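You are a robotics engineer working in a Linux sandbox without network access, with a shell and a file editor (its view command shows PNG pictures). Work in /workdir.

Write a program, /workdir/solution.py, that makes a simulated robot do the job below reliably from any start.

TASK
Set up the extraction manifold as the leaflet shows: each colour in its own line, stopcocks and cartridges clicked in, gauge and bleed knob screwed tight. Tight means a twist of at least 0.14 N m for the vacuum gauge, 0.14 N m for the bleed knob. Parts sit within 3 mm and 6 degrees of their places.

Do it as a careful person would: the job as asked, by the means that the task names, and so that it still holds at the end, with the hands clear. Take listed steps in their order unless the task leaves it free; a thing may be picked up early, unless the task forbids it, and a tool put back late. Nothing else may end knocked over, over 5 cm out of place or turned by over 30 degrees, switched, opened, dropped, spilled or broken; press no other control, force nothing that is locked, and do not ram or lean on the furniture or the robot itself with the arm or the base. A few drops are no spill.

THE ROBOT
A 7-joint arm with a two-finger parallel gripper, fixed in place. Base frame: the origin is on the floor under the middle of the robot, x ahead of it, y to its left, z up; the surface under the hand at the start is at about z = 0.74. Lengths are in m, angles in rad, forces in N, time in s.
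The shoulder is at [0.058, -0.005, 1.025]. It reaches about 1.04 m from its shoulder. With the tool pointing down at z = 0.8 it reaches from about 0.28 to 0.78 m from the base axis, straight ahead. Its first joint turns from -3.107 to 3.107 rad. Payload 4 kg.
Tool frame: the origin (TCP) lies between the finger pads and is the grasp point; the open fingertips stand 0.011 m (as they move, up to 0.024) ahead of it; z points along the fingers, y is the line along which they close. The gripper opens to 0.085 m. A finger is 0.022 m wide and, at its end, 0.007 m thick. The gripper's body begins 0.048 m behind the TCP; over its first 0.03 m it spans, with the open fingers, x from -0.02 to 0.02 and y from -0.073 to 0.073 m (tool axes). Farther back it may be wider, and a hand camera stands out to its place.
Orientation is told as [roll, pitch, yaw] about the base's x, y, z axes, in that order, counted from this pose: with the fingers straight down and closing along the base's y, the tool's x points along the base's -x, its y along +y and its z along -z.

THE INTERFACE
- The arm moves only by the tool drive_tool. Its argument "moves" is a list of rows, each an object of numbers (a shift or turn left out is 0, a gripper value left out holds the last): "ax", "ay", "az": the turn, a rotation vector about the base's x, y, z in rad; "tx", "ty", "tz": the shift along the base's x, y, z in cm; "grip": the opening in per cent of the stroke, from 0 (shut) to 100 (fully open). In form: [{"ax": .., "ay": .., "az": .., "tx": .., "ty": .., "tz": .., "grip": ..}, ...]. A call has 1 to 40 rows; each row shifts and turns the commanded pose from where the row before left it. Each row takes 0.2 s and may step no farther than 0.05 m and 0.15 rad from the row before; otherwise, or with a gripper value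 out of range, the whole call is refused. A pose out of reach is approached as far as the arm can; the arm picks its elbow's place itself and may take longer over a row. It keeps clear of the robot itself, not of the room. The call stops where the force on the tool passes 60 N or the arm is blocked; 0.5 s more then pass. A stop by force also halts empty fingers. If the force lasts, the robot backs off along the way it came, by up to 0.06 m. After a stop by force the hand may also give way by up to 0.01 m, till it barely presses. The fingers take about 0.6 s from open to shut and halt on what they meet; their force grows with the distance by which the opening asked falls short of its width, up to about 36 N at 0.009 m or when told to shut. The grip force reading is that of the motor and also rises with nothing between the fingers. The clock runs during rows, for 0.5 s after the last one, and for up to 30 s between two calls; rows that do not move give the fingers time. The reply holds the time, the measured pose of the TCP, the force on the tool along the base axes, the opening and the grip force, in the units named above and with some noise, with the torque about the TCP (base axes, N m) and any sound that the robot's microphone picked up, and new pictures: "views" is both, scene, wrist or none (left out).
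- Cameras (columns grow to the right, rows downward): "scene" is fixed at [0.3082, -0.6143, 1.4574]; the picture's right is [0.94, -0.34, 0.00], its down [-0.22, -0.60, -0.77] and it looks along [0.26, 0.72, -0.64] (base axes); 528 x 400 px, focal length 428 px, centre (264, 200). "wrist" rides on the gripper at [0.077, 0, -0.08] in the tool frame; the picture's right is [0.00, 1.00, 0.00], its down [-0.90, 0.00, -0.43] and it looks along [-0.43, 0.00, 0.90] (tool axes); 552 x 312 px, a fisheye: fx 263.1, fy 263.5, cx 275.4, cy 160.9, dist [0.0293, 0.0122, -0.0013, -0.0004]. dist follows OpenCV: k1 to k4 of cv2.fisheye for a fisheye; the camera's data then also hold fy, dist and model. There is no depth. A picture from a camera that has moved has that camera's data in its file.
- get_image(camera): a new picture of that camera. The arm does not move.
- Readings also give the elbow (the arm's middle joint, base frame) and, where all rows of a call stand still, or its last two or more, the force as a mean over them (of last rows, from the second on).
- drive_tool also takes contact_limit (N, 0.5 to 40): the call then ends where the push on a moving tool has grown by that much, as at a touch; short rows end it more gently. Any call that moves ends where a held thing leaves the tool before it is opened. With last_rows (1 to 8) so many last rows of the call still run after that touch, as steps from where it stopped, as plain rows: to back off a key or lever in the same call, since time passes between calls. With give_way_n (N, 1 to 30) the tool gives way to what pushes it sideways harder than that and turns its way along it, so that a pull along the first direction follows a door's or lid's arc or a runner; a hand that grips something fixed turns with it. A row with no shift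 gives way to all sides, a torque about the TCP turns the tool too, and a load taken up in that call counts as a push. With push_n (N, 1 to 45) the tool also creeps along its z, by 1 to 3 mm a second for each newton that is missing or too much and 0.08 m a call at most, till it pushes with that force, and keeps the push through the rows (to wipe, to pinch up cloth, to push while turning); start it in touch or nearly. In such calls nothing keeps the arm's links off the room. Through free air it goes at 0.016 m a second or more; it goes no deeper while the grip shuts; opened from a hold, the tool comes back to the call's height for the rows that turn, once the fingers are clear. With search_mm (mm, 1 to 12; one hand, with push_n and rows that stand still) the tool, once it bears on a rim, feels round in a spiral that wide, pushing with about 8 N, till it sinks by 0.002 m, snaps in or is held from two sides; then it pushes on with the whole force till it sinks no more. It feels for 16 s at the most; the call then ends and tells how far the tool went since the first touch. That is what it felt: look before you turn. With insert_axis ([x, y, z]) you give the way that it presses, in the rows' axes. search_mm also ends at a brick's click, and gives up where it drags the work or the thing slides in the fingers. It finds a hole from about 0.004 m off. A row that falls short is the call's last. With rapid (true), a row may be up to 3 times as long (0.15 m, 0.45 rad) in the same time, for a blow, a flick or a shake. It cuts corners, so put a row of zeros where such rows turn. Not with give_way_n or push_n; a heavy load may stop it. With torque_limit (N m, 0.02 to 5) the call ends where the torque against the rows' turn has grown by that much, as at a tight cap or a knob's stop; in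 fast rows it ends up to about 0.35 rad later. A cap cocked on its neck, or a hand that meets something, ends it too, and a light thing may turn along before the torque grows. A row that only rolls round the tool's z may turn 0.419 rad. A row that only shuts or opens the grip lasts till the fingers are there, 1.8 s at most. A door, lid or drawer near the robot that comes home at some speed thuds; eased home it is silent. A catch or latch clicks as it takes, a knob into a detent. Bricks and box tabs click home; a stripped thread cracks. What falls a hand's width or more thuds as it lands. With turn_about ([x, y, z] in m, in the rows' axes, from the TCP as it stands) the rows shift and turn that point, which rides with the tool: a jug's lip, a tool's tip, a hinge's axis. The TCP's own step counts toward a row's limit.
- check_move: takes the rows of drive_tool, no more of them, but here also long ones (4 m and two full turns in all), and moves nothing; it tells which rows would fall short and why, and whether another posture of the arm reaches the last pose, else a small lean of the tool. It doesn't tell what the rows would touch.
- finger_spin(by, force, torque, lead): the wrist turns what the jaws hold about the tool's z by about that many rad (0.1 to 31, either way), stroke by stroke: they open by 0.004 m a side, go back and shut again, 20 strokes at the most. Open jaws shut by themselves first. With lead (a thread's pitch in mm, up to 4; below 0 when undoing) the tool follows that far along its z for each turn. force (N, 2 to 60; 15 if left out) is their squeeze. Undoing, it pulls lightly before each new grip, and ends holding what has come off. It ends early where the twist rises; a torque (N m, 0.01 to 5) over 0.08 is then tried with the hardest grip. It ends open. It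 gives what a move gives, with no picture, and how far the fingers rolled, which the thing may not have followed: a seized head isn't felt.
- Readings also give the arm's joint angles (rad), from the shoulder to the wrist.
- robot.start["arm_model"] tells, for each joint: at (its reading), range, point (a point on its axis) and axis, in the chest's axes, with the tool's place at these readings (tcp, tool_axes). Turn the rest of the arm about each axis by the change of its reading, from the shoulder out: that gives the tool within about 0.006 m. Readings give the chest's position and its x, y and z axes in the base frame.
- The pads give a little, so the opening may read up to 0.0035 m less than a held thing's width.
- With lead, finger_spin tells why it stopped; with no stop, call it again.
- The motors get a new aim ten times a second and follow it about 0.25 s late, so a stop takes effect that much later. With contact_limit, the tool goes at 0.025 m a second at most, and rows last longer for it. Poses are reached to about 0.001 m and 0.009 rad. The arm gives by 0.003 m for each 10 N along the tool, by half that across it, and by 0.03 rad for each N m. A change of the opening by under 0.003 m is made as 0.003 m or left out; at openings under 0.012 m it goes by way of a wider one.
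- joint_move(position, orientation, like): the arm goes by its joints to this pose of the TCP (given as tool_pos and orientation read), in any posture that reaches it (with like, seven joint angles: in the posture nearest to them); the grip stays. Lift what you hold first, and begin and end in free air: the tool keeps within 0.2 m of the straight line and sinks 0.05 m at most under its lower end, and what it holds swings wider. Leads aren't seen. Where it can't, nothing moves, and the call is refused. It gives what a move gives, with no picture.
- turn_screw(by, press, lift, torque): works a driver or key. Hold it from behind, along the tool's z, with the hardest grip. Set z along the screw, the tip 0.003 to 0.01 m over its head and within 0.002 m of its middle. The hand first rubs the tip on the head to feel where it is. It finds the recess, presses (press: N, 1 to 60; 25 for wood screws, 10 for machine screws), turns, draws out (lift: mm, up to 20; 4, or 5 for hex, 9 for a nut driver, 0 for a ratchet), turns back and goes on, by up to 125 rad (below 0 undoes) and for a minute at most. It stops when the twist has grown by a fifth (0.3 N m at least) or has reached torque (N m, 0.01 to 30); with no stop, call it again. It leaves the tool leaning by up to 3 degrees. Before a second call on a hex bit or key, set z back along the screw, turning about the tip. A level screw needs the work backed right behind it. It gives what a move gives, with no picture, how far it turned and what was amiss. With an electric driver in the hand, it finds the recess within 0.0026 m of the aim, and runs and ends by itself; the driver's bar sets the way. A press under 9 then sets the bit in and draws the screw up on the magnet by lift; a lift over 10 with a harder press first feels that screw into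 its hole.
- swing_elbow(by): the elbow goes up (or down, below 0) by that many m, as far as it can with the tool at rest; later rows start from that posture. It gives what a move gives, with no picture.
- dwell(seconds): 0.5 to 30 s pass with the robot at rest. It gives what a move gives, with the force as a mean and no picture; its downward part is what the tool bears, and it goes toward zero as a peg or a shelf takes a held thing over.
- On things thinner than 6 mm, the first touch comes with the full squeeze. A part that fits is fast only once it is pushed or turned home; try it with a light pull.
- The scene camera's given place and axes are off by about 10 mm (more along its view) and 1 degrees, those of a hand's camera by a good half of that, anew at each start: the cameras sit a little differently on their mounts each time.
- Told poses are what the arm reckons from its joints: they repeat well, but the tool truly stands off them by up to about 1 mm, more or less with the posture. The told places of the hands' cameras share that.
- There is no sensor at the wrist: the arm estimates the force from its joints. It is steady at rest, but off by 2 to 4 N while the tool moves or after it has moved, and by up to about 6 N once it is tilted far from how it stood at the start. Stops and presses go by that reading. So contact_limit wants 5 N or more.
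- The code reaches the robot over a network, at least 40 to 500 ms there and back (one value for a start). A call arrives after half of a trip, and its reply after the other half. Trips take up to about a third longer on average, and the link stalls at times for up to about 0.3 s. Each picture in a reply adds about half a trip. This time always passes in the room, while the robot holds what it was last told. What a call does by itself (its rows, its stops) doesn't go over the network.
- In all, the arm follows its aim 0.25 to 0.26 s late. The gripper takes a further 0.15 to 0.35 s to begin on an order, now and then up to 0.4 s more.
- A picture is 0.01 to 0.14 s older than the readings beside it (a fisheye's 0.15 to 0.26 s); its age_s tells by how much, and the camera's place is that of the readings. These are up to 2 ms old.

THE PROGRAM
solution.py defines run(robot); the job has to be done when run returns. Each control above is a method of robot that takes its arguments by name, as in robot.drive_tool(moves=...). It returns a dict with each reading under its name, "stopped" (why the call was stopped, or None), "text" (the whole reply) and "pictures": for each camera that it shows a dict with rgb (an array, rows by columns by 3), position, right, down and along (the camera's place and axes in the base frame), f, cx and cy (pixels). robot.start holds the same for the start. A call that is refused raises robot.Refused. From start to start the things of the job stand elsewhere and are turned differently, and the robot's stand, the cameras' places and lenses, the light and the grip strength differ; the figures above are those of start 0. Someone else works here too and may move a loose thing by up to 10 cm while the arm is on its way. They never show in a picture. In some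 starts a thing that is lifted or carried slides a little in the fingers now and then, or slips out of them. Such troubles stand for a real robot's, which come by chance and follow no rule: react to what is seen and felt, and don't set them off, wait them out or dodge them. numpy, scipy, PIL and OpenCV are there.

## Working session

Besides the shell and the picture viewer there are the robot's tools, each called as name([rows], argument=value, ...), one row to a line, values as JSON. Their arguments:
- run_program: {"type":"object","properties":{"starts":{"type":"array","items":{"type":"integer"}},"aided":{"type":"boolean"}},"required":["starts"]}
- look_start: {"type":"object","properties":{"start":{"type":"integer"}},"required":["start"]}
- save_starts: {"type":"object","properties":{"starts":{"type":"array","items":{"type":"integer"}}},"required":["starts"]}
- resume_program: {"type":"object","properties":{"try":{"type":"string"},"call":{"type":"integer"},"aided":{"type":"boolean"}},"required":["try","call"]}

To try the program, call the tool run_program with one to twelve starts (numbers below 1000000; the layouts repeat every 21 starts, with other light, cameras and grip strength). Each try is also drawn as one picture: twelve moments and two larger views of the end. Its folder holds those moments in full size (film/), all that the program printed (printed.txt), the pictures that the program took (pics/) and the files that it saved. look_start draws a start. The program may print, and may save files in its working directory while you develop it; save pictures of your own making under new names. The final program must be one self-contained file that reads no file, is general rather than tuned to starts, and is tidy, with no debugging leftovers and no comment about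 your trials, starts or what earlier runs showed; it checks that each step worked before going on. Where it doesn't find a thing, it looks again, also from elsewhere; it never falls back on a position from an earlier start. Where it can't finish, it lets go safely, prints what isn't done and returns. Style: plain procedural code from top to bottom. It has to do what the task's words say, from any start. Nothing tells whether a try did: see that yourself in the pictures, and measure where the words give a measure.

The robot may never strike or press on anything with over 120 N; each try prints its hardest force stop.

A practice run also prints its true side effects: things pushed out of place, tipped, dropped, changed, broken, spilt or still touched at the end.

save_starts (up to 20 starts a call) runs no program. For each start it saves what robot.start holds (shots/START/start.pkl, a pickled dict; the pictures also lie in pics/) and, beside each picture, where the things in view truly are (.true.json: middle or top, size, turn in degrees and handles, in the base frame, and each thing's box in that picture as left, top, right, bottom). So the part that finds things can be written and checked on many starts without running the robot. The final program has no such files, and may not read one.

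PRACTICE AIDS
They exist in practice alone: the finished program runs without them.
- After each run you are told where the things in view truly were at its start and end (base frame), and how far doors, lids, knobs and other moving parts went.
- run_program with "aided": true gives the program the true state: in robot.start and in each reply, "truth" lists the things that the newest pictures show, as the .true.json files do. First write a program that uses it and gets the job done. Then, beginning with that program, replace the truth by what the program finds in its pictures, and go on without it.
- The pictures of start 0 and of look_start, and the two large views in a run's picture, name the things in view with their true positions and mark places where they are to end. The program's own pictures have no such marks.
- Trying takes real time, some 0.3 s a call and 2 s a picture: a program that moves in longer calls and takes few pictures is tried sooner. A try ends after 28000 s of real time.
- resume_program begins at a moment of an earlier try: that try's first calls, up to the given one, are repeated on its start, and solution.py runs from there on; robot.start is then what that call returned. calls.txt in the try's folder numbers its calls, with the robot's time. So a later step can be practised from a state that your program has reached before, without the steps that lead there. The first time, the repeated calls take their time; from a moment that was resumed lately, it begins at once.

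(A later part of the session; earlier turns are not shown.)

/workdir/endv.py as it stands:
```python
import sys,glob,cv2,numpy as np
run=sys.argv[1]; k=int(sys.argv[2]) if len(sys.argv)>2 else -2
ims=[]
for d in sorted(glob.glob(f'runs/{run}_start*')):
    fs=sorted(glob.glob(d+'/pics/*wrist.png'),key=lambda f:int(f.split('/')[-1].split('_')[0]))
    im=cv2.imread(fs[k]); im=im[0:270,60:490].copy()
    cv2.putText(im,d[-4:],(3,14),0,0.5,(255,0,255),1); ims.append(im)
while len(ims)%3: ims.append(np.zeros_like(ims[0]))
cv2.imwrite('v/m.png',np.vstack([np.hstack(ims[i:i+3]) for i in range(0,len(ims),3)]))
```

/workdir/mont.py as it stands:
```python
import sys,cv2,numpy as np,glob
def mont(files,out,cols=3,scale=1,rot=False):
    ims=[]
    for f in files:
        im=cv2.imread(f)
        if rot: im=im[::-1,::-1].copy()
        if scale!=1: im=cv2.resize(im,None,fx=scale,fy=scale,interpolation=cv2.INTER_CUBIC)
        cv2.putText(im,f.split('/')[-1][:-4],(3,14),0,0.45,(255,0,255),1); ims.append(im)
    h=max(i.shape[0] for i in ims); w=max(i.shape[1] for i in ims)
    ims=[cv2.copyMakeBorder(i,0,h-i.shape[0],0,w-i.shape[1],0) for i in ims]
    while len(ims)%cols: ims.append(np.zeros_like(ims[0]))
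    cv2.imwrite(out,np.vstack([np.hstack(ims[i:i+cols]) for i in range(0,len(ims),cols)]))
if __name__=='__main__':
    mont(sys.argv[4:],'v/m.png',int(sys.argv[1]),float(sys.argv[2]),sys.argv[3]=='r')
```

View /workdir/v/c6002.png

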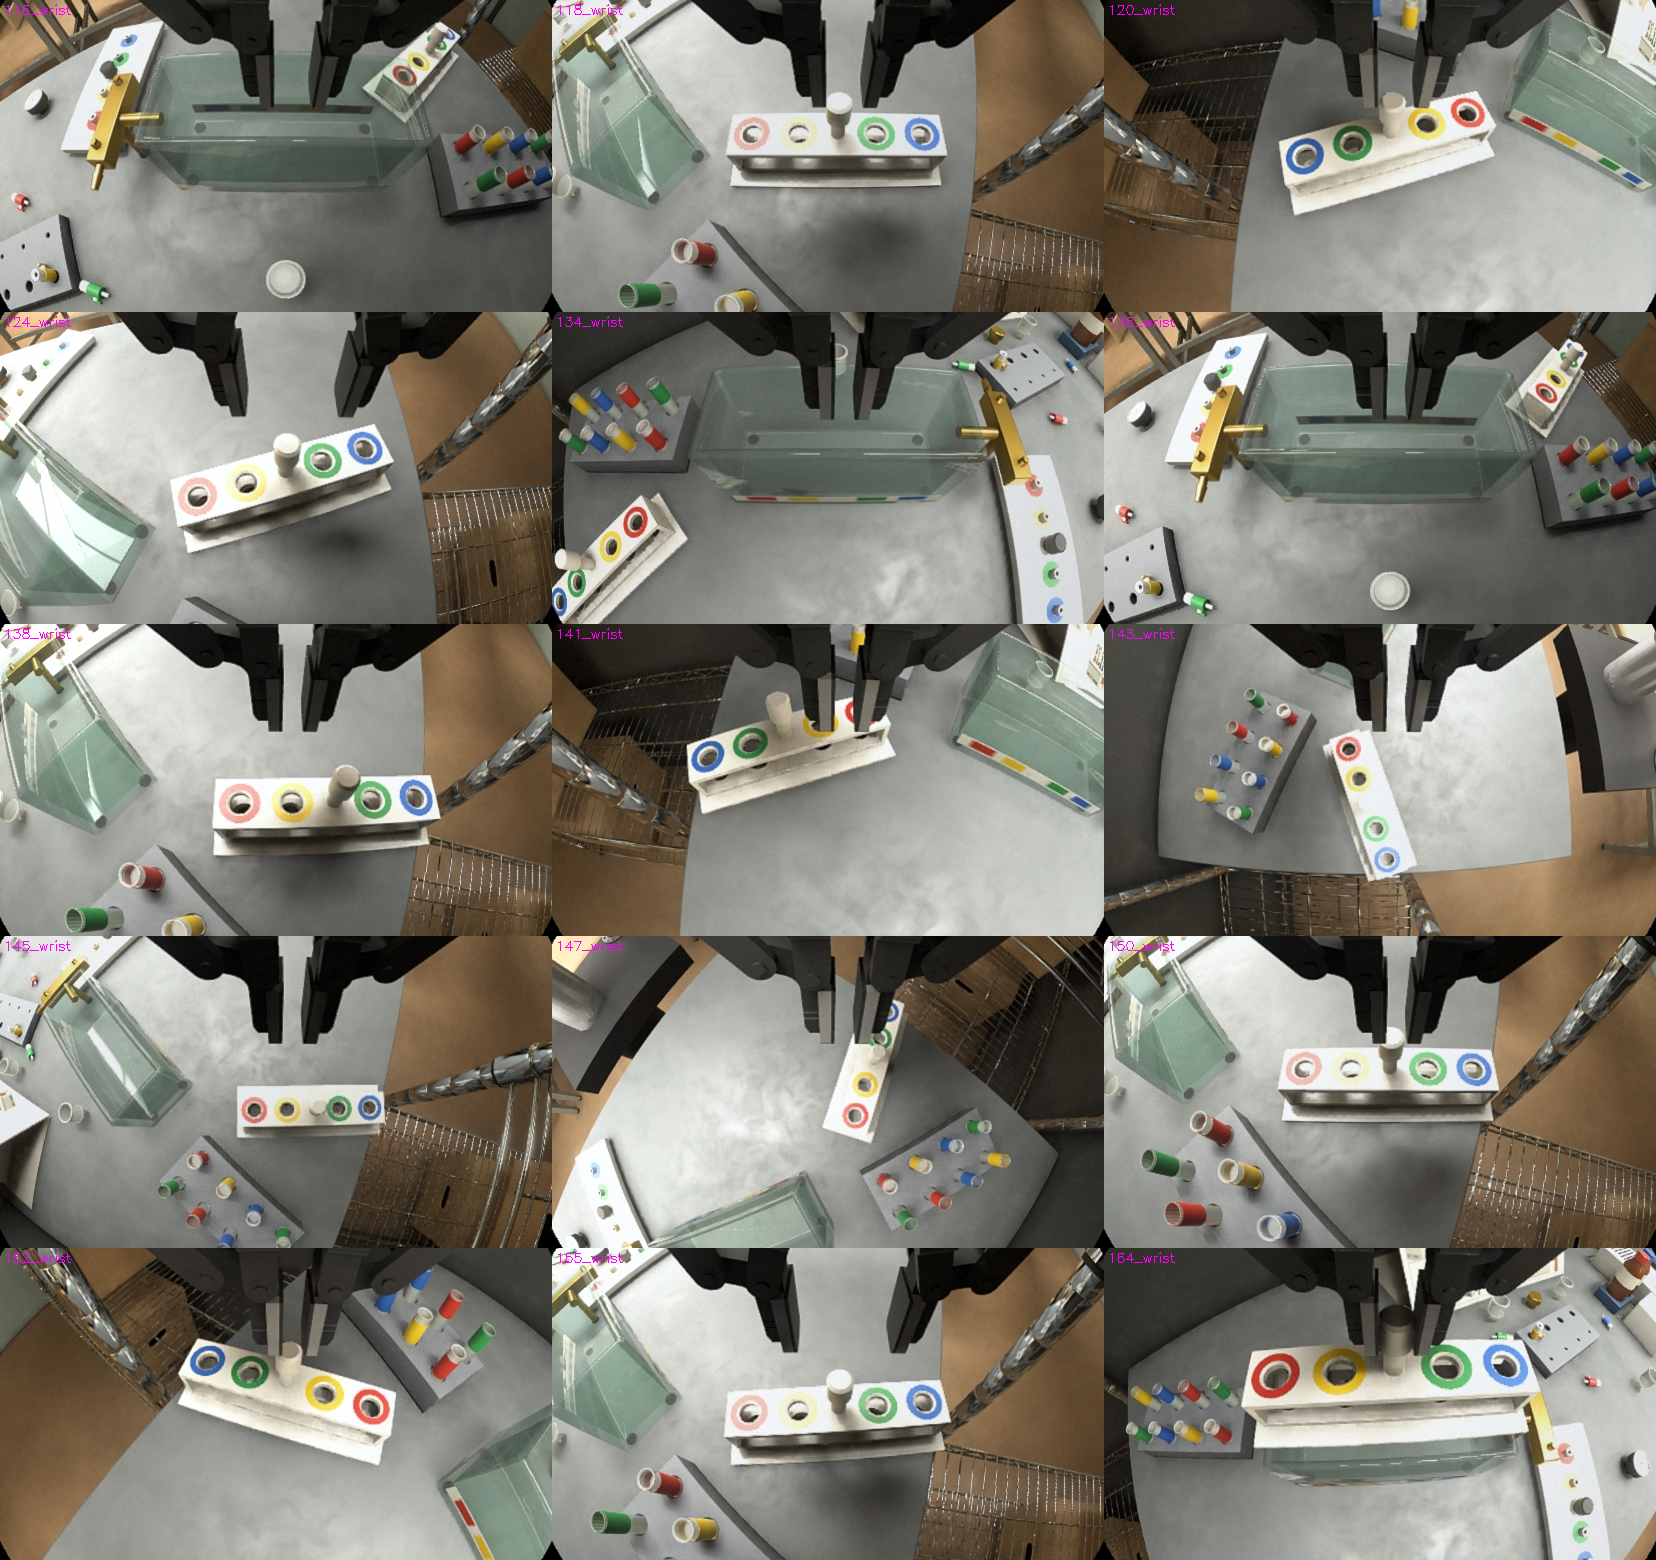

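run_program(starts=[6012,6013,6014,6015,6016,6017,6018,6019,6020,6021,6022,6023], aided=false)

```text
start 6012: the program ran to its end; ended at 2346 s after 916 calls; force stops 0; side effects: none; picture: runs/071_start6012/film.png
truly, at the start (base frame, m): glass vacuum chamber middle [0.727, 0.208, 0.794], turned -10.0 degrees; tube carrier middle [0.393, 0.429, 0.783], turned 15.0 degrees; chamber lid middle [0.497, 0.212, 0.76], turned -89.0 degrees; collection tube middle [0.655, 0.408, 0.784], turned -113.0 degrees; sample cup middle [0.505, -0.063, 0.764], turned -179.0 degrees; collection tube middle [0.691, 0.493, 0.784], turned -113.0 degrees; sample cup middle [0.464, -0.131, 0.764], turned 134.0 degrees; collection tube middle [0.637, 0.366, 0.784], turned -113.0 degrees; sample cup middle [0.439, -0.272, 0.764], turned -144.0 degrees; collection tube middle [0.673, 0.45, 0.784], turned -113.0 degrees; sample cup middle [0.64, -0.322, 0.764], turned 133.0 degrees; stopcock middle [0.358, 0.12, 0.746], turned -125.0 degrees; sorbent cartridge middle [0.593, 0.385, 0.779], turned -113.0 degrees; stopcock middle [0.596, -0.312, 0.746], turned -28.0 degrees; sorbent cartridge middle [0.611, 0.427, 0.779], turned -113.0 degrees; stopcock middle [0.652, 0.029, 0.746], turned 139.0 degrees
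truly, at the end (base frame, m): glass vacuum chamber middle [0.571, 0.205, 0.794], turned -12.0 degrees; tube carrier middle [0.537, 0.202, 0.794], turned -11.0 degrees; chamber lid middle [0.537, 0.202, 0.861], turned -12.0 degrees; sample cup middle [0.506, 0.209, 0.969], turned -176.0 degrees; sample cup middle [0.608, 0.187, 0.969], turned 153.0 degrees; sample cup middle [0.569, 0.195, 0.969], turned -95.0 degrees; sample cup middle [0.468, 0.217, 0.969], turned 137.0 degrees; stopcock middle [0.466, 0.213, 0.879], turned -13.0 degrees; sorbent cartridge middle [0.467, 0.216, 0.924], turned -117.0 degrees; stopcock middle [0.505, 0.205, 0.879], turned -12.0 degrees; sorbent cartridge middle [0.506, 0.208, 0.924], turned -159.0 degrees; stopcock middle [0.568, 0.192, 0.879], turned -11.0 degrees; sorbent cartridge middle [0.569, 0.195, 0.924], turned -117.0 degrees; stopcock middle [0.607, 0.184, 0.879], turned -12.0 degrees; sorbent cartridge middle [0.608, 0.187, 0.924], turned -142.0 degrees; vacuum gauge middle [0.701, 0.201, 0.836], turned 12.0 degrees
Trouble with the stopcock of the green line: it slipped out of the fingers.
Trouble with the cup of the red line: it slipped out of the fingers.
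The manifold is set up.

start 6013: the program ran to its end; ended at 2368 s after 885 calls; force stops 0; side effects: none; picture: runs/071_start6013/film.png
truly, at the start (base frame, m): glass vacuum chamber middle [0.597, 0.188, 0.794], turned 82.0 degrees; tube carrier middle [0.399, 0.443, 0.783], turned 7.0 degrees; chamber lid middle [0.45, 0.21, 0.76], turned -90.0 degrees; collection tube middle [0.607, 0.437, 0.784], turned -116.0 degrees; sample cup middle [0.326, -0.047, 0.764], turned 17.0 degrees; collection tube middle [0.648, 0.52, 0.784], turned -116.0 degrees; sample cup middle [0.486, -0.18, 0.764], turned -123.0 degrees; collection tube middle [0.587, 0.396, 0.784], turned -116.0 degrees; sample cup middle [0.514, -0.054, 0.764], turned 66.0 degrees; collection tube middle [0.628, 0.478, 0.784], turned -116.0 degrees; sample cup middle [0.675, -0.081, 0.764], turned 108.0 degrees; stopcock middle [0.549, -0.006, 0.746], turned -133.0 degrees; sorbent cartridge middle [0.544, 0.417, 0.779], turned -116.0 degrees; stopcock middle [0.471, -0.103, 0.746], turned 47.0 degrees; sorbent cartridge middle [0.564, 0.458, 0.779], turned -116.0 degrees; stopcock middle [0.396, 0.052, 0.746], turned 27.0 degrees
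truly, at the end (base frame, m): glass vacuum chamber middle [0.604, 0.174, 0.794], turned 90.0 degrees; tube carrier middle [0.613, 0.141, 0.794], turned 89.0 degrees; chamber lid middle [0.614, 0.143, 0.861], turned 90.0 degrees; sample cup middle [0.615, 0.216, 0.969], turned 121.0 degrees; sample cup middle [0.613, 0.071, 0.969], turned -78.0 degrees; sample cup middle [0.615, 0.175, 0.969], turned -138.0 degrees; collection tube middle [0.614, 0.212, 0.797], turned -76.0 degrees; sample cup middle [0.614, 0.111, 0.969], turned -103.0 degrees; stopcock middle [0.617, 0.071, 0.879], turned 90.0 degrees; sorbent cartridge middle [0.613, 0.071, 0.924], turned -150.0 degrees; stopcock middle [0.617, 0.111, 0.879], turned 89.0 degrees; sorbent cartridge middle [0.614, 0.111, 0.924], turned -92.0 degrees; stopcock middle [0.617, 0.175, 0.879], turned 90.0 degrees; sorbent cartridge middle [0.614, 0.175, 0.924], turned -150.0 degrees; stopcock middle [0.618, 0.215, 0.879], turned 89.0 degrees; sorbent cartridge middle [0.615, 0.215, 0.924], turned -92.0 degrees
Trouble with the stopcock of the yellow line: the arm stopped short (stopped in row 3: the force on the tool changed by as much as was asked; the commanded pose now lies on the row's line, as far along as the tool got).
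Trouble with the stopcock of the blue line: the fingers missed it.
Trouble with the stopcock of the blue line: the arm stopped short (stopped in row 4: the force on the tool changed by as much as was asked; the commanded pose now lies on the row's line, as far along as the tool got).
Trouble with the stopcock of the blue line: the arm stopped short (stopped in row 3: the force on the tool changed by as much as was asked; the commanded pose now lies on the row's line, as far along as the tool got).
The manifold is set up.

start 6014: the program ran to its end; ended at 2644 s after 978 calls; force stops 0; side effects: none; picture: runs/071_start6014/film.png
truly, at the start (base frame, m): glass vacuum chamber middle [0.644, 0.093, 0.794], turned -91.0 degrees; tube carrier middle [0.474, 0.397, 0.783], turned 142.0 degrees; chamber lid middle [0.421, 0.158, 0.76], turned 45.0 degrees; collection tube middle [0.704, 0.342, 0.784], turned -94.0 degrees; sample cup middle [0.612, -0.379, 0.764], turned -128.0 degrees; collection tube middle [0.711, 0.434, 0.784], turned -94.0 degrees; sample cup middle [0.713, -0.371, 0.764], turned 43.0 degrees; collection tube middle [0.7, 0.296, 0.784], turned -94.0 degrees; sample cup middle [0.509, -0.019, 0.764], turned 16.0 degrees; collection tube middle [0.708, 0.388, 0.784], turned -94.0 degrees; sample cup middle [0.401, -0.221, 0.764], turned 78.0 degrees; stopcock middle [0.655, -0.317, 0.746], turned 64.0 degrees; sorbent cartridge middle [0.653, 0.3, 0.779], turned -94.0 degrees; stopcock middle [0.698, -0.284, 0.746], turned -156.0 degrees; sorbent cartridge middle [0.656, 0.346, 0.779], turned -94.0 degrees; stopcock middle [0.674, -0.107, 0.746], turned -151.0 degrees
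truly, at the end (base frame, m): glass vacuum chamber middle [0.64, 0.105, 0.794], turned -92.0 degrees; tube carrier middle [0.632, 0.136, 0.794], turned -92.0 degrees; chamber lid middle [0.631, 0.137, 0.861], turned -93.0 degrees; sample cup middle [0.635, 0.21, 0.969], turned -176.0 degrees; sample cup middle [0.632, 0.168, 0.969], turned 146.0 degrees; sample cup middle [0.631, 0.105, 0.969], turned 163.0 degrees; sample cup middle [0.628, 0.064, 0.969], turned 180.0 degrees; stopcock middle [0.631, 0.209, 0.879], turned -93.0 degrees; sorbent cartridge middle [0.635, 0.209, 0.924], turned -154.0 degrees; stopcock middle [0.629, 0.169, 0.879], turned -92.0 degrees; sorbent cartridge middle [0.633, 0.169, 0.924], turned -79.0 degrees; stopcock middle [0.626, 0.105, 0.879], turned -93.0 degrees; sorbent cartridge middle [0.63, 0.105, 0.924], turned -136.0 degrees; stopcock middle [0.625, 0.065, 0.879], turned -93.0 degrees; sorbent cartridge middle [0.628, 0.065, 0.924], turned -62.0 degrees; vacuum gauge middle [0.657, -0.025, 0.836], turned -72.0 degrees
Trouble with the carrier: it slipped out of the fingers.
Trouble with the stopcock of the green line: it slipped out of the fingers.
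The manifold is set up.

start 6015: the program ran to its end; ended at 2269 s after 805 calls; force stops 0; side effects: none; picture: runs/071_start6015/film.png
truly, at the start (base frame, m): glass vacuum chamber middle [0.6, 0.111, 0.794], turned -86.0 degrees; tube carrier middle [0.461, 0.4, 0.783], turned 119.0 degrees; chamber lid middle [0.363, 0.16, 0.76], turned 83.0 degrees; collection tube middle [0.7, 0.367, 0.784], turned -74.0 degrees; sample cup middle [0.472, 0.211, 0.764], turned -10.0 degrees; collection tube middle [0.675, 0.456, 0.784], turned -74.0 degrees; sample cup middle [0.466, 0.029, 0.764], turned 34.0 degrees; collection tube middle [0.712, 0.323, 0.784], turned -74.0 degrees; sample cup middle [0.654, -0.189, 0.764], turned -175.0 degrees; collection tube middle [0.687, 0.412, 0.784], turned -74.0 degrees; sample cup middle [0.415, -0.15, 0.764], turned -173.0 degrees; stopcock middle [0.416, -0.067, 0.746], turned 155.0 degrees; sorbent cartridge middle [0.666, 0.31, 0.779], turned -74.0 degrees; stopcock middle [0.486, -0.052, 0.746], turned 76.0 degrees; sorbent cartridge middle [0.654, 0.354, 0.779], turned -74.0 degrees; stopcock middle [0.656, -0.259, 0.746], turned 91.0 degrees
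truly, at the end (base frame, m): glass vacuum chamber middle [0.6, 0.111, 0.794], turned -86.0 degrees; tube carrier middle [0.588, 0.141, 0.794], turned -86.0 degrees; chamber lid middle [0.588, 0.142, 0.861], turned -86.0 degrees; sample cup middle [0.586, 0.173, 0.969], turned -67.0 degrees; sample cup middle [0.594, 0.069, 0.969], turned 83.0 degrees; sample cup middle [0.583, 0.214, 0.969], turned -127.0 degrees; sample cup middle [0.59, 0.11, 0.969], turned -139.0 degrees; stopcock middle [0.58, 0.213, 0.879], turned -85.0 degrees; sorbent cartridge middle [0.583, 0.214, 0.924], turned -129.0 degrees; stopcock middle [0.583, 0.174, 0.879], turned -87.0 degrees; sorbent cartridge middle [0.586, 0.174, 0.924], turned -69.0 degrees; stopcock middle [0.587, 0.11, 0.879], turned -86.0 degrees; sorbent cartridge middle [0.591, 0.11, 0.924], turned -71.0 degrees; stopcock middle [0.59, 0.07, 0.879], turned -86.0 degrees; sorbent cartridge middle [0.594, 0.07, 0.924], turned -42.0 degrees; vacuum gauge middle [0.632, -0.016, 0.836], turned 153.0 degrees
The manifold is set up.

start 6016: the program ran to its end; ended at 2286 s after 899 calls; force stops 0; side effects: none; picture: runs/071_start6016/film.png
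truly, at the start (base frame, m): glass vacuum chamber middle [0.578, 0.138, 0.794], turned -91.0 degrees; tube carrier middle [0.463, 0.468, 0.783], turned 60.0 degrees; chamber lid middle [0.449, 0.225, 0.76], turned -91.0 degrees; collection tube middle [0.674, 0.409, 0.784], turned -88.0 degrees; sample cup middle [0.475, -0.239, 0.764], turned 13.0 degrees; collection tube middle [0.671, 0.501, 0.784], turned -88.0 degrees; sample cup middle [0.617, -0.011, 0.754], turned -180.0 degrees; collection tube middle [0.675, 0.363, 0.784], turned -88.0 degrees; sample cup middle [0.471, -0.173, 0.764], turned -90.0 degrees; collection tube middle [0.672, 0.455, 0.784], turned -88.0 degrees; sample cup middle [0.504, -0.087, 0.764], turned 128.0 degrees; stopcock middle [0.341, 0.078, 0.746], turned -148.0 degrees; sorbent cartridge middle [0.627, 0.362, 0.779], turned -88.0 degrees; stopcock middle [0.495, -0.315, 0.746], turned -149.0 degrees; sorbent cartridge middle [0.626, 0.408, 0.779], turned -88.0 degrees; stopcock middle [0.672, 0.063, 0.746], turned 101.0 degrees
truly, at the end (base frame, m): glass vacuum chamber middle [0.57, 0.12, 0.794], turned -102.0 degrees; tube carrier middle [0.567, 0.153, 0.794], turned -102.0 degrees; chamber lid middle [0.568, 0.153, 0.861], turned -102.0 degrees; sample cup middle [0.561, 0.122, 0.969], turned 63.0 degrees; sample cup middle [0.552, 0.083, 0.969], turned -105.0 degrees; sample cup middle [0.584, 0.224, 0.969], turned -42.0 degrees; sample cup middle [0.575, 0.184, 0.969], turned -68.0 degrees; stopcock middle [0.58, 0.224, 0.879], turned -102.0 degrees; sorbent cartridge middle [0.583, 0.224, 0.924], turned -131.0 degrees; stopcock middle [0.571, 0.185, 0.879], turned -104.0 degrees; sorbent cartridge middle [0.575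, 0.184, 0.924], turned -89.0 degrees; stopcock middle [0.557, 0.123, 0.879], turned -103.0 degrees; sorbent cartridge middle [0.561, 0.122, 0.924], turned -148.0 degrees; stopcock middle [0.549, 0.084, 0.879], turned -103.0 degrees; sorbent cartridge middle [0.552, 0.083, 0.924], turned -94.0 degrees; vacuum gauge middle [0.565, -0.01, 0.836], turned 13.0 degrees
The manifold is set up.

start 6017: the program ran to its end; ended at 2467 s after 832 calls; force stops 0; side effects: none; picture: runs/071_start6017/film.png
truly, at the start (base frame, m): glass vacuum chamber middle [0.589, 0.078, 0.794], turned -90.0 degrees; tube carrier middle [0.417, 0.364, 0.783], turned 75.0 degrees; chamber lid middle [0.372, 0.105, 0.76], turned -105.0 degrees; collection tube middle [0.625, 0.339, 0.784], turned -65.0 degrees; sample cup middle [0.37, -0.197, 0.764], turned 39.0 degrees; collection tube middle [0.585, 0.422, 0.784], turned -65.0 degrees; sample cup middle [0.499, -0.091, 0.764], turned 172.0 degrees; collection tube middle [0.644, 0.297, 0.784], turned -65.0 degrees; sample cup middle [0.665, -0.226, 0.764], turned 60.0 degrees; collection tube middle [0.605, 0.38, 0.784], turned -65.0 degrees; sample cup middle [0.621, -0.093, 0.764], turned -156.0 degrees; stopcock middle [0.5, 0.08, 0.746], turned 102.0 degrees; sorbent cartridge middle [0.601, 0.276, 0.779], turned -65.0 degrees; stopcock middle [0.677, -0.042, 0.746], turned -154.0 degrees; sorbent cartridge middle [0.581, 0.318, 0.779], turned -65.0 degrees; stopcock middle [0.448, -0.197, 0.746], turned 77.0 degrees
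truly, at the end (base frame, m): glass vacuum chamber middle [0.567, 0.076, 0.794], turned -97.0 degrees; tube carrier middle [0.562, 0.107, 0.794], turned -97.0 degrees; chamber lid middle [0.561, 0.108, 0.861], turned -97.0 degrees; sample cup middle [0.553, 0.037, 0.969], turned 152.0 degrees; sample cup middle [0.558, 0.077, 0.969], turned -75.0 degrees; sample cup middle [0.57, 0.18, 0.969], turned 129.0 degrees; collection tube middle [0.553, 0.035, 0.797], turned -6.0 degrees; sample cup middle [0.565, 0.14, 0.969], turned -28.0 degrees; stopcock middle [0.566, 0.18, 0.879], turned -97.0 degrees; sorbent cartridge middle [0.57, 0.18, 0.924], turned -127.0 degrees; stopcock middle [0.561, 0.14, 0.879], turned -97.0 degrees; sorbent cartridge middle [0.565, 0.14, 0.924], turned -83.0 degrees; stopcock middle [0.554, 0.077, 0.879], turned -98.0 degrees; sorbent cartridge middle [0.557, 0.076, 0.924], turned -128.0 degrees; stopcock middle [0.549, 0.037, 0.879], turned -96.0 degrees; sorbent cartridge middle [0.553, 0.037, 0.924], turned -37.0 degrees
The manifold is set up.

start 6018: the program ran to its end; ended at 2249 s after 871 calls; force stops 0; side effects: none; picture: runs/071_start6018/film.png
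truly, at the start (base frame, m): glass vacuum chamber middle [0.571, 0.087, 0.794], turned -87.0 degrees; tube carrier middle [0.388, 0.322, 0.783], turned -175.0 degrees; chamber lid middle [0.394, 0.138, 0.76], turned -106.0 degrees; collection tube middle [0.645, 0.336, 0.784], turned -84.0 degrees; sample cup middle [0.406, -0.2, 0.764], turned 138.0 degrees; collection tube middle [0.636, 0.428, 0.784], turned -84.0 degrees; sample cup middle [0.69, -0.212, 0.764], turned 96.0 degrees; collection tube middle [0.65, 0.291, 0.784], turned -84.0 degrees; sample cup middle [0.632, -0.33, 0.764], turned -104.0 degrees; collection tube middle [0.641, 0.382, 0.784], turned -84.0 degrees; sample cup middle [0.383, -0.312, 0.764], turned 156.0 degrees; stopcock middle [0.523, -0.257, 0.746], turned -150.0 degrees; sorbent cartridge middle [0.602, 0.286, 0.779], turned -84.0 degrees; stopcock middle [0.694, -0.089, 0.746], turned 36.0 degrees; sorbent cartridge middle [0.597, 0.332, 0.779], turned -84.0 degrees; stopcock middle [0.484, -0.268, 0.746], turned 55.0 degrees
truly, at the end (base frame, m): glass vacuum chamber middle [0.571, 0.086, 0.794], turned -87.0 degrees; tube carrier middle [0.56, 0.117, 0.794], turned -88.0 degrees; chamber lid middle [0.561, 0.118, 0.861], turned -87.0 degrees; sample cup middle [0.565, 0.046, 0.969], turned -114.0 degrees; sample cup middle [0.557, 0.19, 0.969], turned -141.0 degrees; sample cup middle [0.56, 0.15, 0.969], turned 3.0 degrees; sample cup middle [0.563, 0.086, 0.969], turned -157.0 degrees; stopcock middle [0.554, 0.189, 0.879], turned -87.0 degrees; sorbent cartridge middle [0.557, 0.19, 0.924], turned -117.0 degrees; stopcock middle [0.556, 0.149, 0.879], turned -87.0 degrees; sorbent cartridge middle [0.559, 0.15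, 0.924], turned -72.0 degrees; stopcock middle [0.559, 0.085, 0.879], turned -87.0 degrees; sorbent cartridge middle [0.563, 0.086, 0.924], turned -163.0 degrees; stopcock middle [0.561, 0.045, 0.879], turned -88.0 degrees; sorbent cartridge middle [0.564, 0.046, 0.924], turned -41.0 degrees; vacuum gauge middle [0.6, -0.041, 0.836], turned 42.0 degrees
The manifold is set up.

start 6019: the program ran to its end; ended at 2272 s after 874 calls; force stops 0; side effects: none; picture: runs/071_start6019/film.png
truly, at the start (base frame, m): glass vacuum chamber middle [0.589, 0.128, 0.794], turned -90.0 degrees; tube carrier middle [0.432, 0.437, 0.783], turned 145.0 degrees; chamber lid middle [0.447, 0.206, 0.76], turned -94.0 degrees; collection tube middle [0.642, 0.389, 0.784], turned -109.0 degrees; sample cup middle [0.441, -0.068, 0.764], turned 150.0 degrees; collection tube middle [0.671, 0.477, 0.784], turned -109.0 degrees; sample cup middle [0.684, -0.007, 0.764], turned -76.0 degrees; collection tube middle [0.627, 0.346, 0.784], turned -109.0 degrees; sample cup middle [0.56, -0.303, 0.764], turned -55.0 degrees; collection tube middle [0.656, 0.433, 0.784], turned -109.0 degrees; sample cup middle [0.499, -0.136, 0.764], turned 171.0 degrees; stopcock middle [0.707, -0.124, 0.746], turned 88.0 degrees; sorbent cartridge middle [0.581, 0.361, 0.779], turned -109.0 degrees; stopcock middle [0.694, 0.061, 0.746], turned 34.0 degrees; sorbent cartridge middle [0.596, 0.405, 0.779], turned -109.0 degrees; stopcock middle [0.484, 0.023, 0.746], turned 5.0 degrees
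truly, at the end (base frame, m): glass vacuum chamber middle [0.57, 0.141, 0.794], turned -92.0 degrees; tube carrier middle [0.563, 0.174, 0.794], turned -92.0 degrees; chamber lid middle [0.562, 0.172, 0.861], turned -92.0 degrees; sample cup middle [0.562, 0.141, 0.969], turned 178.0 degrees; sample cup middle [0.564, 0.245, 0.969], turned 13.0 degrees; sample cup middle [0.559, 0.1, 0.969], turned 49.0 degrees; sample cup middle [0.563, 0.204, 0.969], turned -100.0 degrees; stopcock middle [0.56, 0.244, 0.879], turned -91.0 degrees; sorbent cartridge middle [0.564, 0.244, 0.924], turned -119.0 degrees; stopcock middle [0.559, 0.204, 0.879], turned -91.0 degrees; sorbent cartridge middle [0.563, 0.204, 0.924], turned -78.0 degrees; stopcock middle [0.557, 0.14, 0.879], turned -92.0 degrees; sorbent cartridge middle [0.562, 0.14, 0.924], turned -134.0 degrees; stopcock middle [0.556, 0.1, 0.879], turned -91.0 degrees; sorbent cartridge middle [0.56, 0.1, 0.924], turned -89.0 degrees; vacuum gauge middle [0.589, 0.012, 0.836], turned -135.0 degrees
The manifold is set up.

start 6020: the program ran to its end; ended at 2384 s after 868 calls; force stops 0; side effects: none; picture: runs/071_start6020/film.png
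truly, at the start (base frame, m): glass vacuum chamber middle [0.628, -0.003, 0.794], turned -92.0 degrees; tube carrier middle [0.378, 0.236, 0.783], turned 16.0 degrees; chamber lid middle [0.434, -0.015, 0.76], turned -90.0 degrees; collection tube middle [0.621, 0.231, 0.784], turned -96.0 degrees; sample cup middle [0.474, -0.33, 0.764], turned -94.0 degrees; collection tube middle [0.631, 0.323, 0.784], turned -96.0 degrees; sample cup middle [0.526, -0.087, 0.764], turned 93.0 degrees; collection tube middle [0.616, 0.186, 0.784], turned -96.0 degrees; sample cup middle [0.347, -0.159, 0.764], turned -126.0 degrees; collection tube middle [0.626, 0.277, 0.784], turned -96.0 degrees; sample cup middle [0.347, -0.291, 0.764], turned -168.0 degrees; stopcock middle [0.57, -0.362, 0.748], turned -102.0 degrees; sorbent cartridge middle [0.569, 0.191, 0.779], turned -96.0 degrees; stopcock middle [0.649, -0.219, 0.746], turned 111.0 degrees; sorbent cartridge middle [0.574, 0.236, 0.779], turned -96.0 degrees; stopcock middle [0.646, -0.182, 0.746], turned 135.0 degrees
truly, at the end (base frame, m): glass vacuum chamber middle [0.561, -0.005, 0.794], turned -105.0 degrees; tube carrier middle [0.56, 0.026, 0.794], turned -105.0 degrees; chamber lid middle [0.561, 0.028, 0.861], turned -105.0 degrees; sample cup middle [0.57, 0.059, 0.969], turned 26.0 degrees; sample cup middle [0.58, 0.097, 0.969], turned 77.0 degrees; sample cup middle [0.553, -0.003, 0.969], turned -96.0 degrees; sample cup middle [0.542, -0.043, 0.969], turned -49.0 degrees; stopcock middle [0.577, 0.098, 0.879], turned -105.0 degrees; sorbent cartridge middle [0.58, 0.097, 0.924], turned -149.0 degrees; stopcock middle [0.566, 0.059, 0.879], turned -105.0 degrees; sorbent cartridge middle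 [0.57, 0.059, 0.924], turned -91.0 degrees; stopcock middle [0.55, -0.002, 0.879], turned -106.0 degrees; sorbent cartridge middle [0.553, -0.003, 0.924], turned -136.0 degrees; stopcock middle [0.539, -0.041, 0.879], turned -105.0 degrees; sorbent cartridge middle [0.543, -0.042, 0.924], turned -75.0 degrees; vacuum gauge middle [0.549, -0.135, 0.836], turned -78.0 degrees
The manifold is set up.

start 6021: the program ran to its end; ended at 2357 s after 862 calls; force stops 0; side effects: none; picture: runs/071_start6021/film.png
truly, at the start (base frame, m): glass vacuum chamber middle [0.589, 0.078, 0.794], turned -90.0 degrees; tube carrier middle [0.492, 0.371, 0.783], turned 89.0 degrees; chamber lid middle [0.418, 0.088, 0.76], turned -96.0 degrees; collection tube middle [0.683, 0.35, 0.784], turned -70.0 degrees; sample cup middle [0.669, -0.197, 0.764], turned -26.0 degrees; collection tube middle [0.652, 0.436, 0.784], turned -70.0 degrees; sample cup middle [0.345, -0.077, 0.764], turned 59.0 degrees; collection tube middle [0.699, 0.306, 0.784], turned -70.0 degrees; sample cup middle [0.414, -0.194, 0.764], turned 8.0 degrees; collection tube middle [0.668, 0.393, 0.784], turned -70.0 degrees; sample cup middle [0.594, -0.33, 0.754], turned 3.0 degrees; stopcock middle [0.679, 0.109, 0.746], turned -165.0 degrees; sorbent cartridge middle [0.654, 0.29, 0.779], turned -70.0 degrees; stopcock middle [0.505, -0.271, 0.746], turned 9.0 degrees; sorbent cartridge middle [0.638, 0.333, 0.779], turned -70.0 degrees; stopcock middle [0.501, -0.304, 0.746], turned 54.0 degrees
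truly, at the end (base frame, m): glass vacuum chamber middle [0.589, 0.078, 0.794], turned -90.0 degrees; tube carrier middle [0.579, 0.109, 0.794], turned -90.0 degrees; chamber lid middle [0.58, 0.109, 0.861], turned -91.0 degrees; sample cup middle [0.581, 0.181, 0.969], turned 49.0 degrees; sample cup middle [0.58, 0.077, 0.969], turned 88.0 degrees; sample cup middle [0.58, 0.141, 0.969], turned 110.0 degrees; sample cup middle [0.579, 0.036, 0.969], turned -142.0 degrees; stopcock middle [0.577, 0.181, 0.879], turned -90.0 degrees; sorbent cartridge middle [0.581, 0.181, 0.924], turned -121.0 degrees; stopcock middle [0.577, 0.141, 0.879], turned -90.0 degrees; sorbent cartridge middle [0.58, 0.141, 0.924], turned -76.0 degrees; stopcock middle [0.576, 0.077, 0.879], turned -91.0 degrees; sorbent cartridge middle [0.58, 0.077, 0.924], turned -136.0 degrees; stopcock middle [0.575, 0.037, 0.879], turned -91.0 degrees; sorbent cartridge middle [0.579, 0.037, 0.924], turned -32.0 degrees; vacuum gauge middle [0.611, -0.051, 0.836], turned -75.0 degrees
The manifold is set up.

start 6022: the program ran to its end; ended at 2069 s after 801 calls; force stops 0; side effects: none; picture: runs/071_start6022/film.png
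truly, at the start (base frame, m): glass vacuum chamber middle [0.59, 0.061, 0.794], turned -92.0 degrees; tube carrier middle [0.387, 0.322, 0.783], turned 157.0 degrees; chamber lid middle [0.391, 0.027, 0.76], turned 175.0 degrees; collection tube middle [0.661, 0.339, 0.784], turned -62.0 degrees; sample cup middle [0.394, -0.351, 0.764], turned 58.0 degrees; collection tube middle [0.617, 0.42, 0.784], turned -62.0 degrees; sample cup middle [0.58, -0.131, 0.764], turned 16.0 degrees; collection tube middle [0.683, 0.298, 0.784], turned -62.0 degrees; sample cup middle [0.318, -0.133, 0.764], turned 72.0 degrees; collection tube middle [0.639, 0.379, 0.784], turned -62.0 degrees; sample cup middle [0.661, -0.427, 0.764], turned 143.0 degrees; stopcock middle [0.467, -0.341, 0.746], turned 158.0 degrees; sorbent cartridge middle [0.641, 0.276, 0.779], turned -62.0 degrees; stopcock middle [0.462, -0.192, 0.746], turned 77.0 degrees; sorbent cartridge middle [0.619, 0.316, 0.779], turned -62.0 degrees; stopcock middle [0.438, -0.272, 0.746], turned 85.0 degrees
truly, at the end (base frame, m): glass vacuum chamber middle [0.59, 0.061, 0.794], turned -92.0 degrees; tube carrier middle [0.583, 0.094, 0.794], turned -92.0 degrees; chamber lid middle [0.582, 0.092, 0.861], turned -92.0 degrees; sample cup middle [0.58, 0.06, 0.969], turned 117.0 degrees; sample cup middle [0.583, 0.124, 0.969], turned -167.0 degrees; sample cup middle [0.58, 0.019, 0.969], turned 26.0 degrees; sample cup middle [0.584, 0.164, 0.969], turned 156.0 degrees; stopcock middle [0.581, 0.164, 0.879], turned -92.0 degrees; sorbent cartridge middle [0.584, 0.164, 0.924], turned -124.0 degrees; stopcock middle [0.579, 0.124, 0.879], turned -91.0 degrees; sorbent cartridge middle [0.583, 0.124,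 0.924], turned -79.0 degrees; stopcock middle [0.577, 0.06, 0.879], turned -92.0 degrees; sorbent cartridge middle [0.581, 0.06, 0.924], turned -16.0 degrees; stopcock middle [0.576, 0.02, 0.879], turned -92.0 degrees; sorbent cartridge middle [0.58, 0.02, 0.924], turned -39.0 degrees; vacuum gauge middle [0.609, -0.068, 0.836], turned -22.0 degrees
Trouble with the stopcock of the yellow line: it slipped out of the fingers.
The manifold is set up.

start 6023: the program ran to its end; ended at 2215 s after 780 calls; force stops 0; side effects: none; picture: runs/071_start6023/film.png
truly, at the start (base frame, m): glass vacuum chamber middle [0.589, -0.122, 0.794], turned -90.0 degrees; tube carrier middle [0.55, 0.177, 0.783], turned 107.0 degrees; chamber lid middle [0.383, -0.218, 0.76], turned 154.0 degrees; collection tube middle [0.739, 0.133, 0.784], turned -116.0 degrees; sample cup middle [0.696, -0.112, 0.764], turned -166.0 degrees; collection tube middle [0.779, 0.215, 0.784], turned -116.0 degrees; sample cup middle [0.666, -0.508, 0.764], turned 67.0 degrees; collection tube middle [0.719, 0.091, 0.784], turned -116.0 degrees; sample cup middle [0.426, -0.518, 0.764], turned -133.0 degrees; collection tube middle [0.759, 0.174, 0.784], turned -116.0 degrees; sample cup middle [0.68, -0.317, 0.764], turned 0.0 degrees; stopcock middle [0.498, -0.401, 0.746], turned -35.0 degrees; sorbent cartridge middle [0.675, 0.112, 0.779], turned -116.0 degrees; stopcock middle [0.609, -0.345, 0.77], turned -74.0 degrees; sorbent cartridge middle [0.695, 0.153, 0.779], turned -116.0 degrees; stopcock middle [0.643, -0.301, 0.746], turned -33.0 degrees
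truly, at the end (base frame, m): glass vacuum chamber middle [0.576, -0.087, 0.794], turned -116.0 degrees; tube carrier middle [0.583, -0.057, 0.794], turned -116.0 degrees; chamber lid middle [0.582, -0.054, 0.861], turned -116.0 degrees; sample cup middle [0.614, 0.01, 0.969], turned -162.0 degrees; sample cup middle [0.597, -0.026, 0.969], turned 176.0 degrees; sample cup middle [0.551, -0.119, 0.969], turned -25.0 degrees; collection tube middle [0.551, -0.121, 0.797], turned -71.0 degrees; sample cup middle [0.569, -0.083, 0.969], turned 79.0 degrees; stopcock middle [0.611, 0.012, 0.879], turned -115.0 degrees; sorbent cartridge middle [0.614, 0.01, 0.924], turned -146.0 degrees; stopcock middle [0.593, -0.024, 0.879], turned -116.0 degrees; sorbent cartridge middle [0.596, -0.026, 0.924], turned -100.0 degrees; stopcock middle [0.565, -0.082, 0.879], turned -117.0 degrees; sorbent cartridge middle [0.569, -0.083, 0.924], turned -161.0 degrees; stopcock middle [0.548, -0.118, 0.879], turned -115.0 degrees; sorbent cartridge middle [0.551, -0.119, 0.924], turned -89.0 degrees
The manifold is set up.
```

```bash
cd /workdir && md5sum solution.py && python3 endv.py 071 -2 && cp v/m.png v/end071.png && ls runs/071_start6013 runs/071_start6013/film && ls runs/071_start6013/pics | grep png | tr '\n' ' ' | cut -c1-3500
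```

```text
b46f43832a0aa9167efab3291f86b8c3  solution.py
runs/071_start6013:
calls.txt
film
film.png
pics
printed.txt
solution.py

runs/071_start6013/film:
00_0s.png
01_37s.png
02_136s.png
03_218s.png
04_329s.png
05_513s.png
06_755s.png
07_1228s.png
08_1442s.png
09_1695s.png
10_2099s.png
11_2368s.png
000_scene.png 000_wrist.png 003_wrist.png 006_wrist.png 008_wrist.png 011_wrist.png 013_wrist.png 016_wrist.png 018_wrist.png 021_wrist.png 023_wrist.png 026_wrist.png 029_wrist.png 031_wrist.png 034_wrist.png 036_wrist.png 039_wrist.png 042_wrist.png 046_wrist.png 049_wrist.png 054_wrist.png 059_wrist.png 062_wrist.png 068_wrist.png 071_wrist.png 074_wrist.png 076_wrist.png 079_wrist.png 082_wrist.png 088_wrist.png 097_wrist.png 100_wrist.png 102_wrist.png 105_wrist.png 108_wrist.png 110_wrist.png 114_wrist.png 122_wrist.png 124_wrist.png 132_wrist.png 136_wrist.png 139_wrist.png 142_wrist.png 150_wrist.png 153_wrist.png 162_wrist.png 167_wrist.png 171_wrist.png 174_wrist.png 183_wrist.png 185_wrist.png 195_wrist.png 199_wrist.png 201_wrist.png 204_wrist.png 213_wrist.png 215_wrist.png 224_wrist.png 229_wrist.png 231_wrist.png 234_wrist.png 242_wrist.png 245_wrist.png 254_wrist.png 256_wrist.png 258_wrist.png 261_wrist.png 263_wrist.png 266_wrist.png 278_wrist.png 280_wrist.png 286_wrist.png 289_wrist.png 294_wrist.png 297_wrist.png 305_wrist.png 307_wrist.png 322_wrist.png 324_wrist.png 328_wrist.png 336_wrist.png 338_wrist.png 348_wrist.png 352_wrist.png 357_wrist.png 365_wrist.png 367_wrist.png 376_wrist.png 378_wrist.png 388_wrist.png 390_wrist.png 402_wrist.png 404_wrist.png 416_wrist.png 421_wrist.png 426_wrist.png 435_wrist.png 439_wrist.png 444_wrist.png 459_wrist.png 463_wrist.png 468_wrist.png 476_wrist.png 478_wrist.png 486_wrist.png 489_wrist.png 499_wrist.png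 501_wrist.png 513_wrist.png 518_wrist.png 523_wrist.png 531_wrist.png 533_wrist.png 538_wrist.png 546_wrist.png 548_wrist.png 559_wrist.png 561_wrist.png 573_wrist.png 577_wrist.png 580_wrist.png 591_wrist.png 595_wrist.png 600_wrist.png 607_wrist.png 611_wrist.png 616_wrist.png 625_wrist.png 630_wrist.png 633_wrist.png 647_wrist.png 651_wrist.png 656_wrist.png 664_wrist.png 666_wrist.png 675_wrist.png 677_wrist.png 688_wrist.png 690_wrist.png 702_wrist.png 704_wrist.png 707_wrist.png 716_wrist.png 718_wrist.png 727_wrist.png 729_wrist.png 732_wrist.png 740_wrist.png 742_wrist.png 751_wrist.png 755_wrist.png 758_wrist.png 767_wrist.png 769_wrist.png 778_wrist.png 780_wrist.png 783_wrist.png 791_wrist.png 793_wrist.png 802_wrist.png 804_wrist.png 807_wrist.png 816_wrist.png 818_wrist.png 824_wrist.png 827_wrist.png 829_wrist.png 832_wrist.png 840_wrist.png 842_wrist.png 850_wrist.png 853_wrist.png 855_wrist.png 858_wrist.png 860_wrist.png 862_wrist.png 865_wrist.png 867_wrist.png 871_wrist.png 886_wrist.png 888_wrist.png 893_wrist.png 901_wrist.png 903_wrist.png 911_wrist.png 914_wrist.png 916_wrist.png 920_wrist.png 928_wrist.png 930_wrist.png 936_wrist.png 938_wrist.png 940_wrist.png 942_wrist.png 944_wrist.png 
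```

View /workdir/v/end071.png

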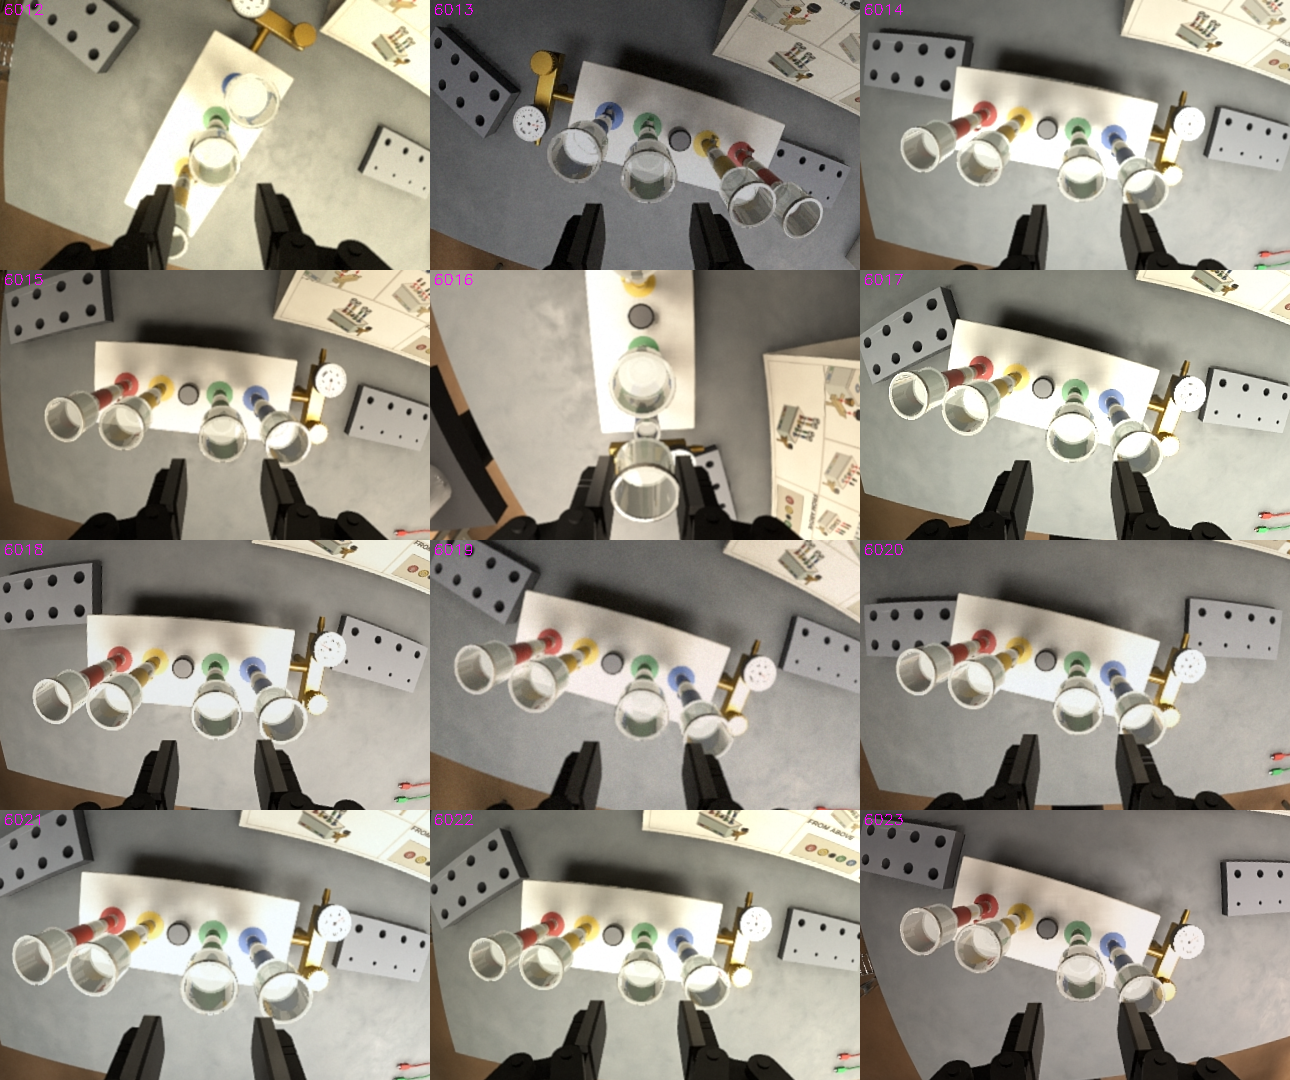

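View /workdir/runs/071_start6013/film.png

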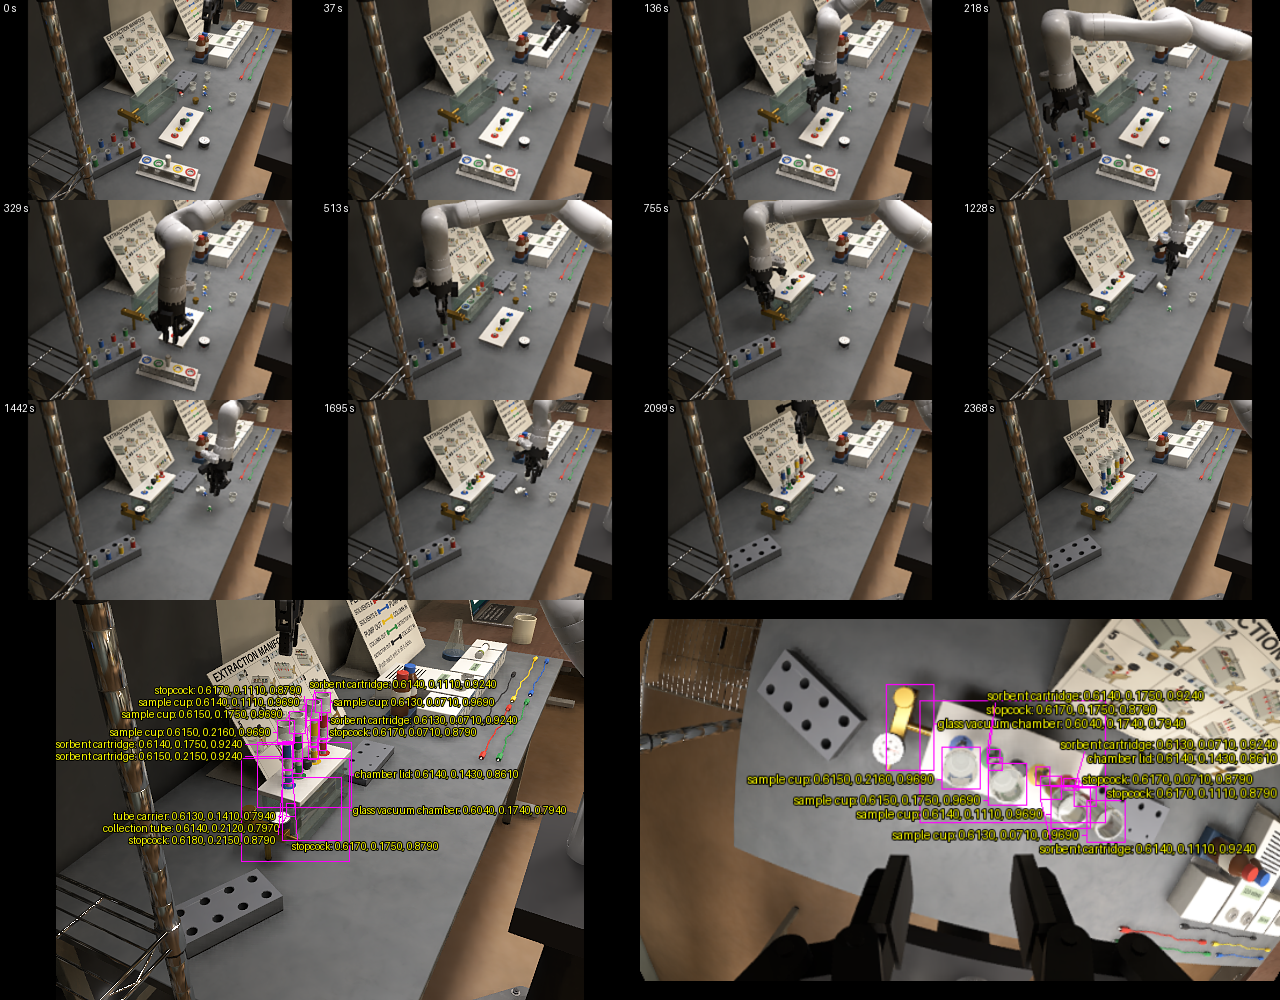

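```bash
cd /workdir && P=runs/071_start6013/pics && python3 mont.py 3 1 r $P/421_wrist.png $P/426_wrist.png $P/435_wrist.png $P/444_wrist.png $P/577_wrist.png $P/580_wrist.png $P/591_wrist.png $P/600_wrist.png $P/611_wrist.png $P/616_wrist.png $P/625_wrist.png $P/633_wrist.png $P/647_wrist.png $P/656_wrist.png $P/664_wrist.png && cp v/m.png v/c6013.png; python3 mont.py 3 1 n $(ls runs/071_start6016/pics/*wrist.png | sort -t/ -k4 -n | tail -11) runs/071_start6016/film/11_*.png $(ls runs/071_start6012/pics/*wrist.png | sort -t/ -k4 -n | tail -4 | head -2) runs/071_start6012/film/11_*.png && cp v/m.png v/c6016.png
```

```text
(no output)
```

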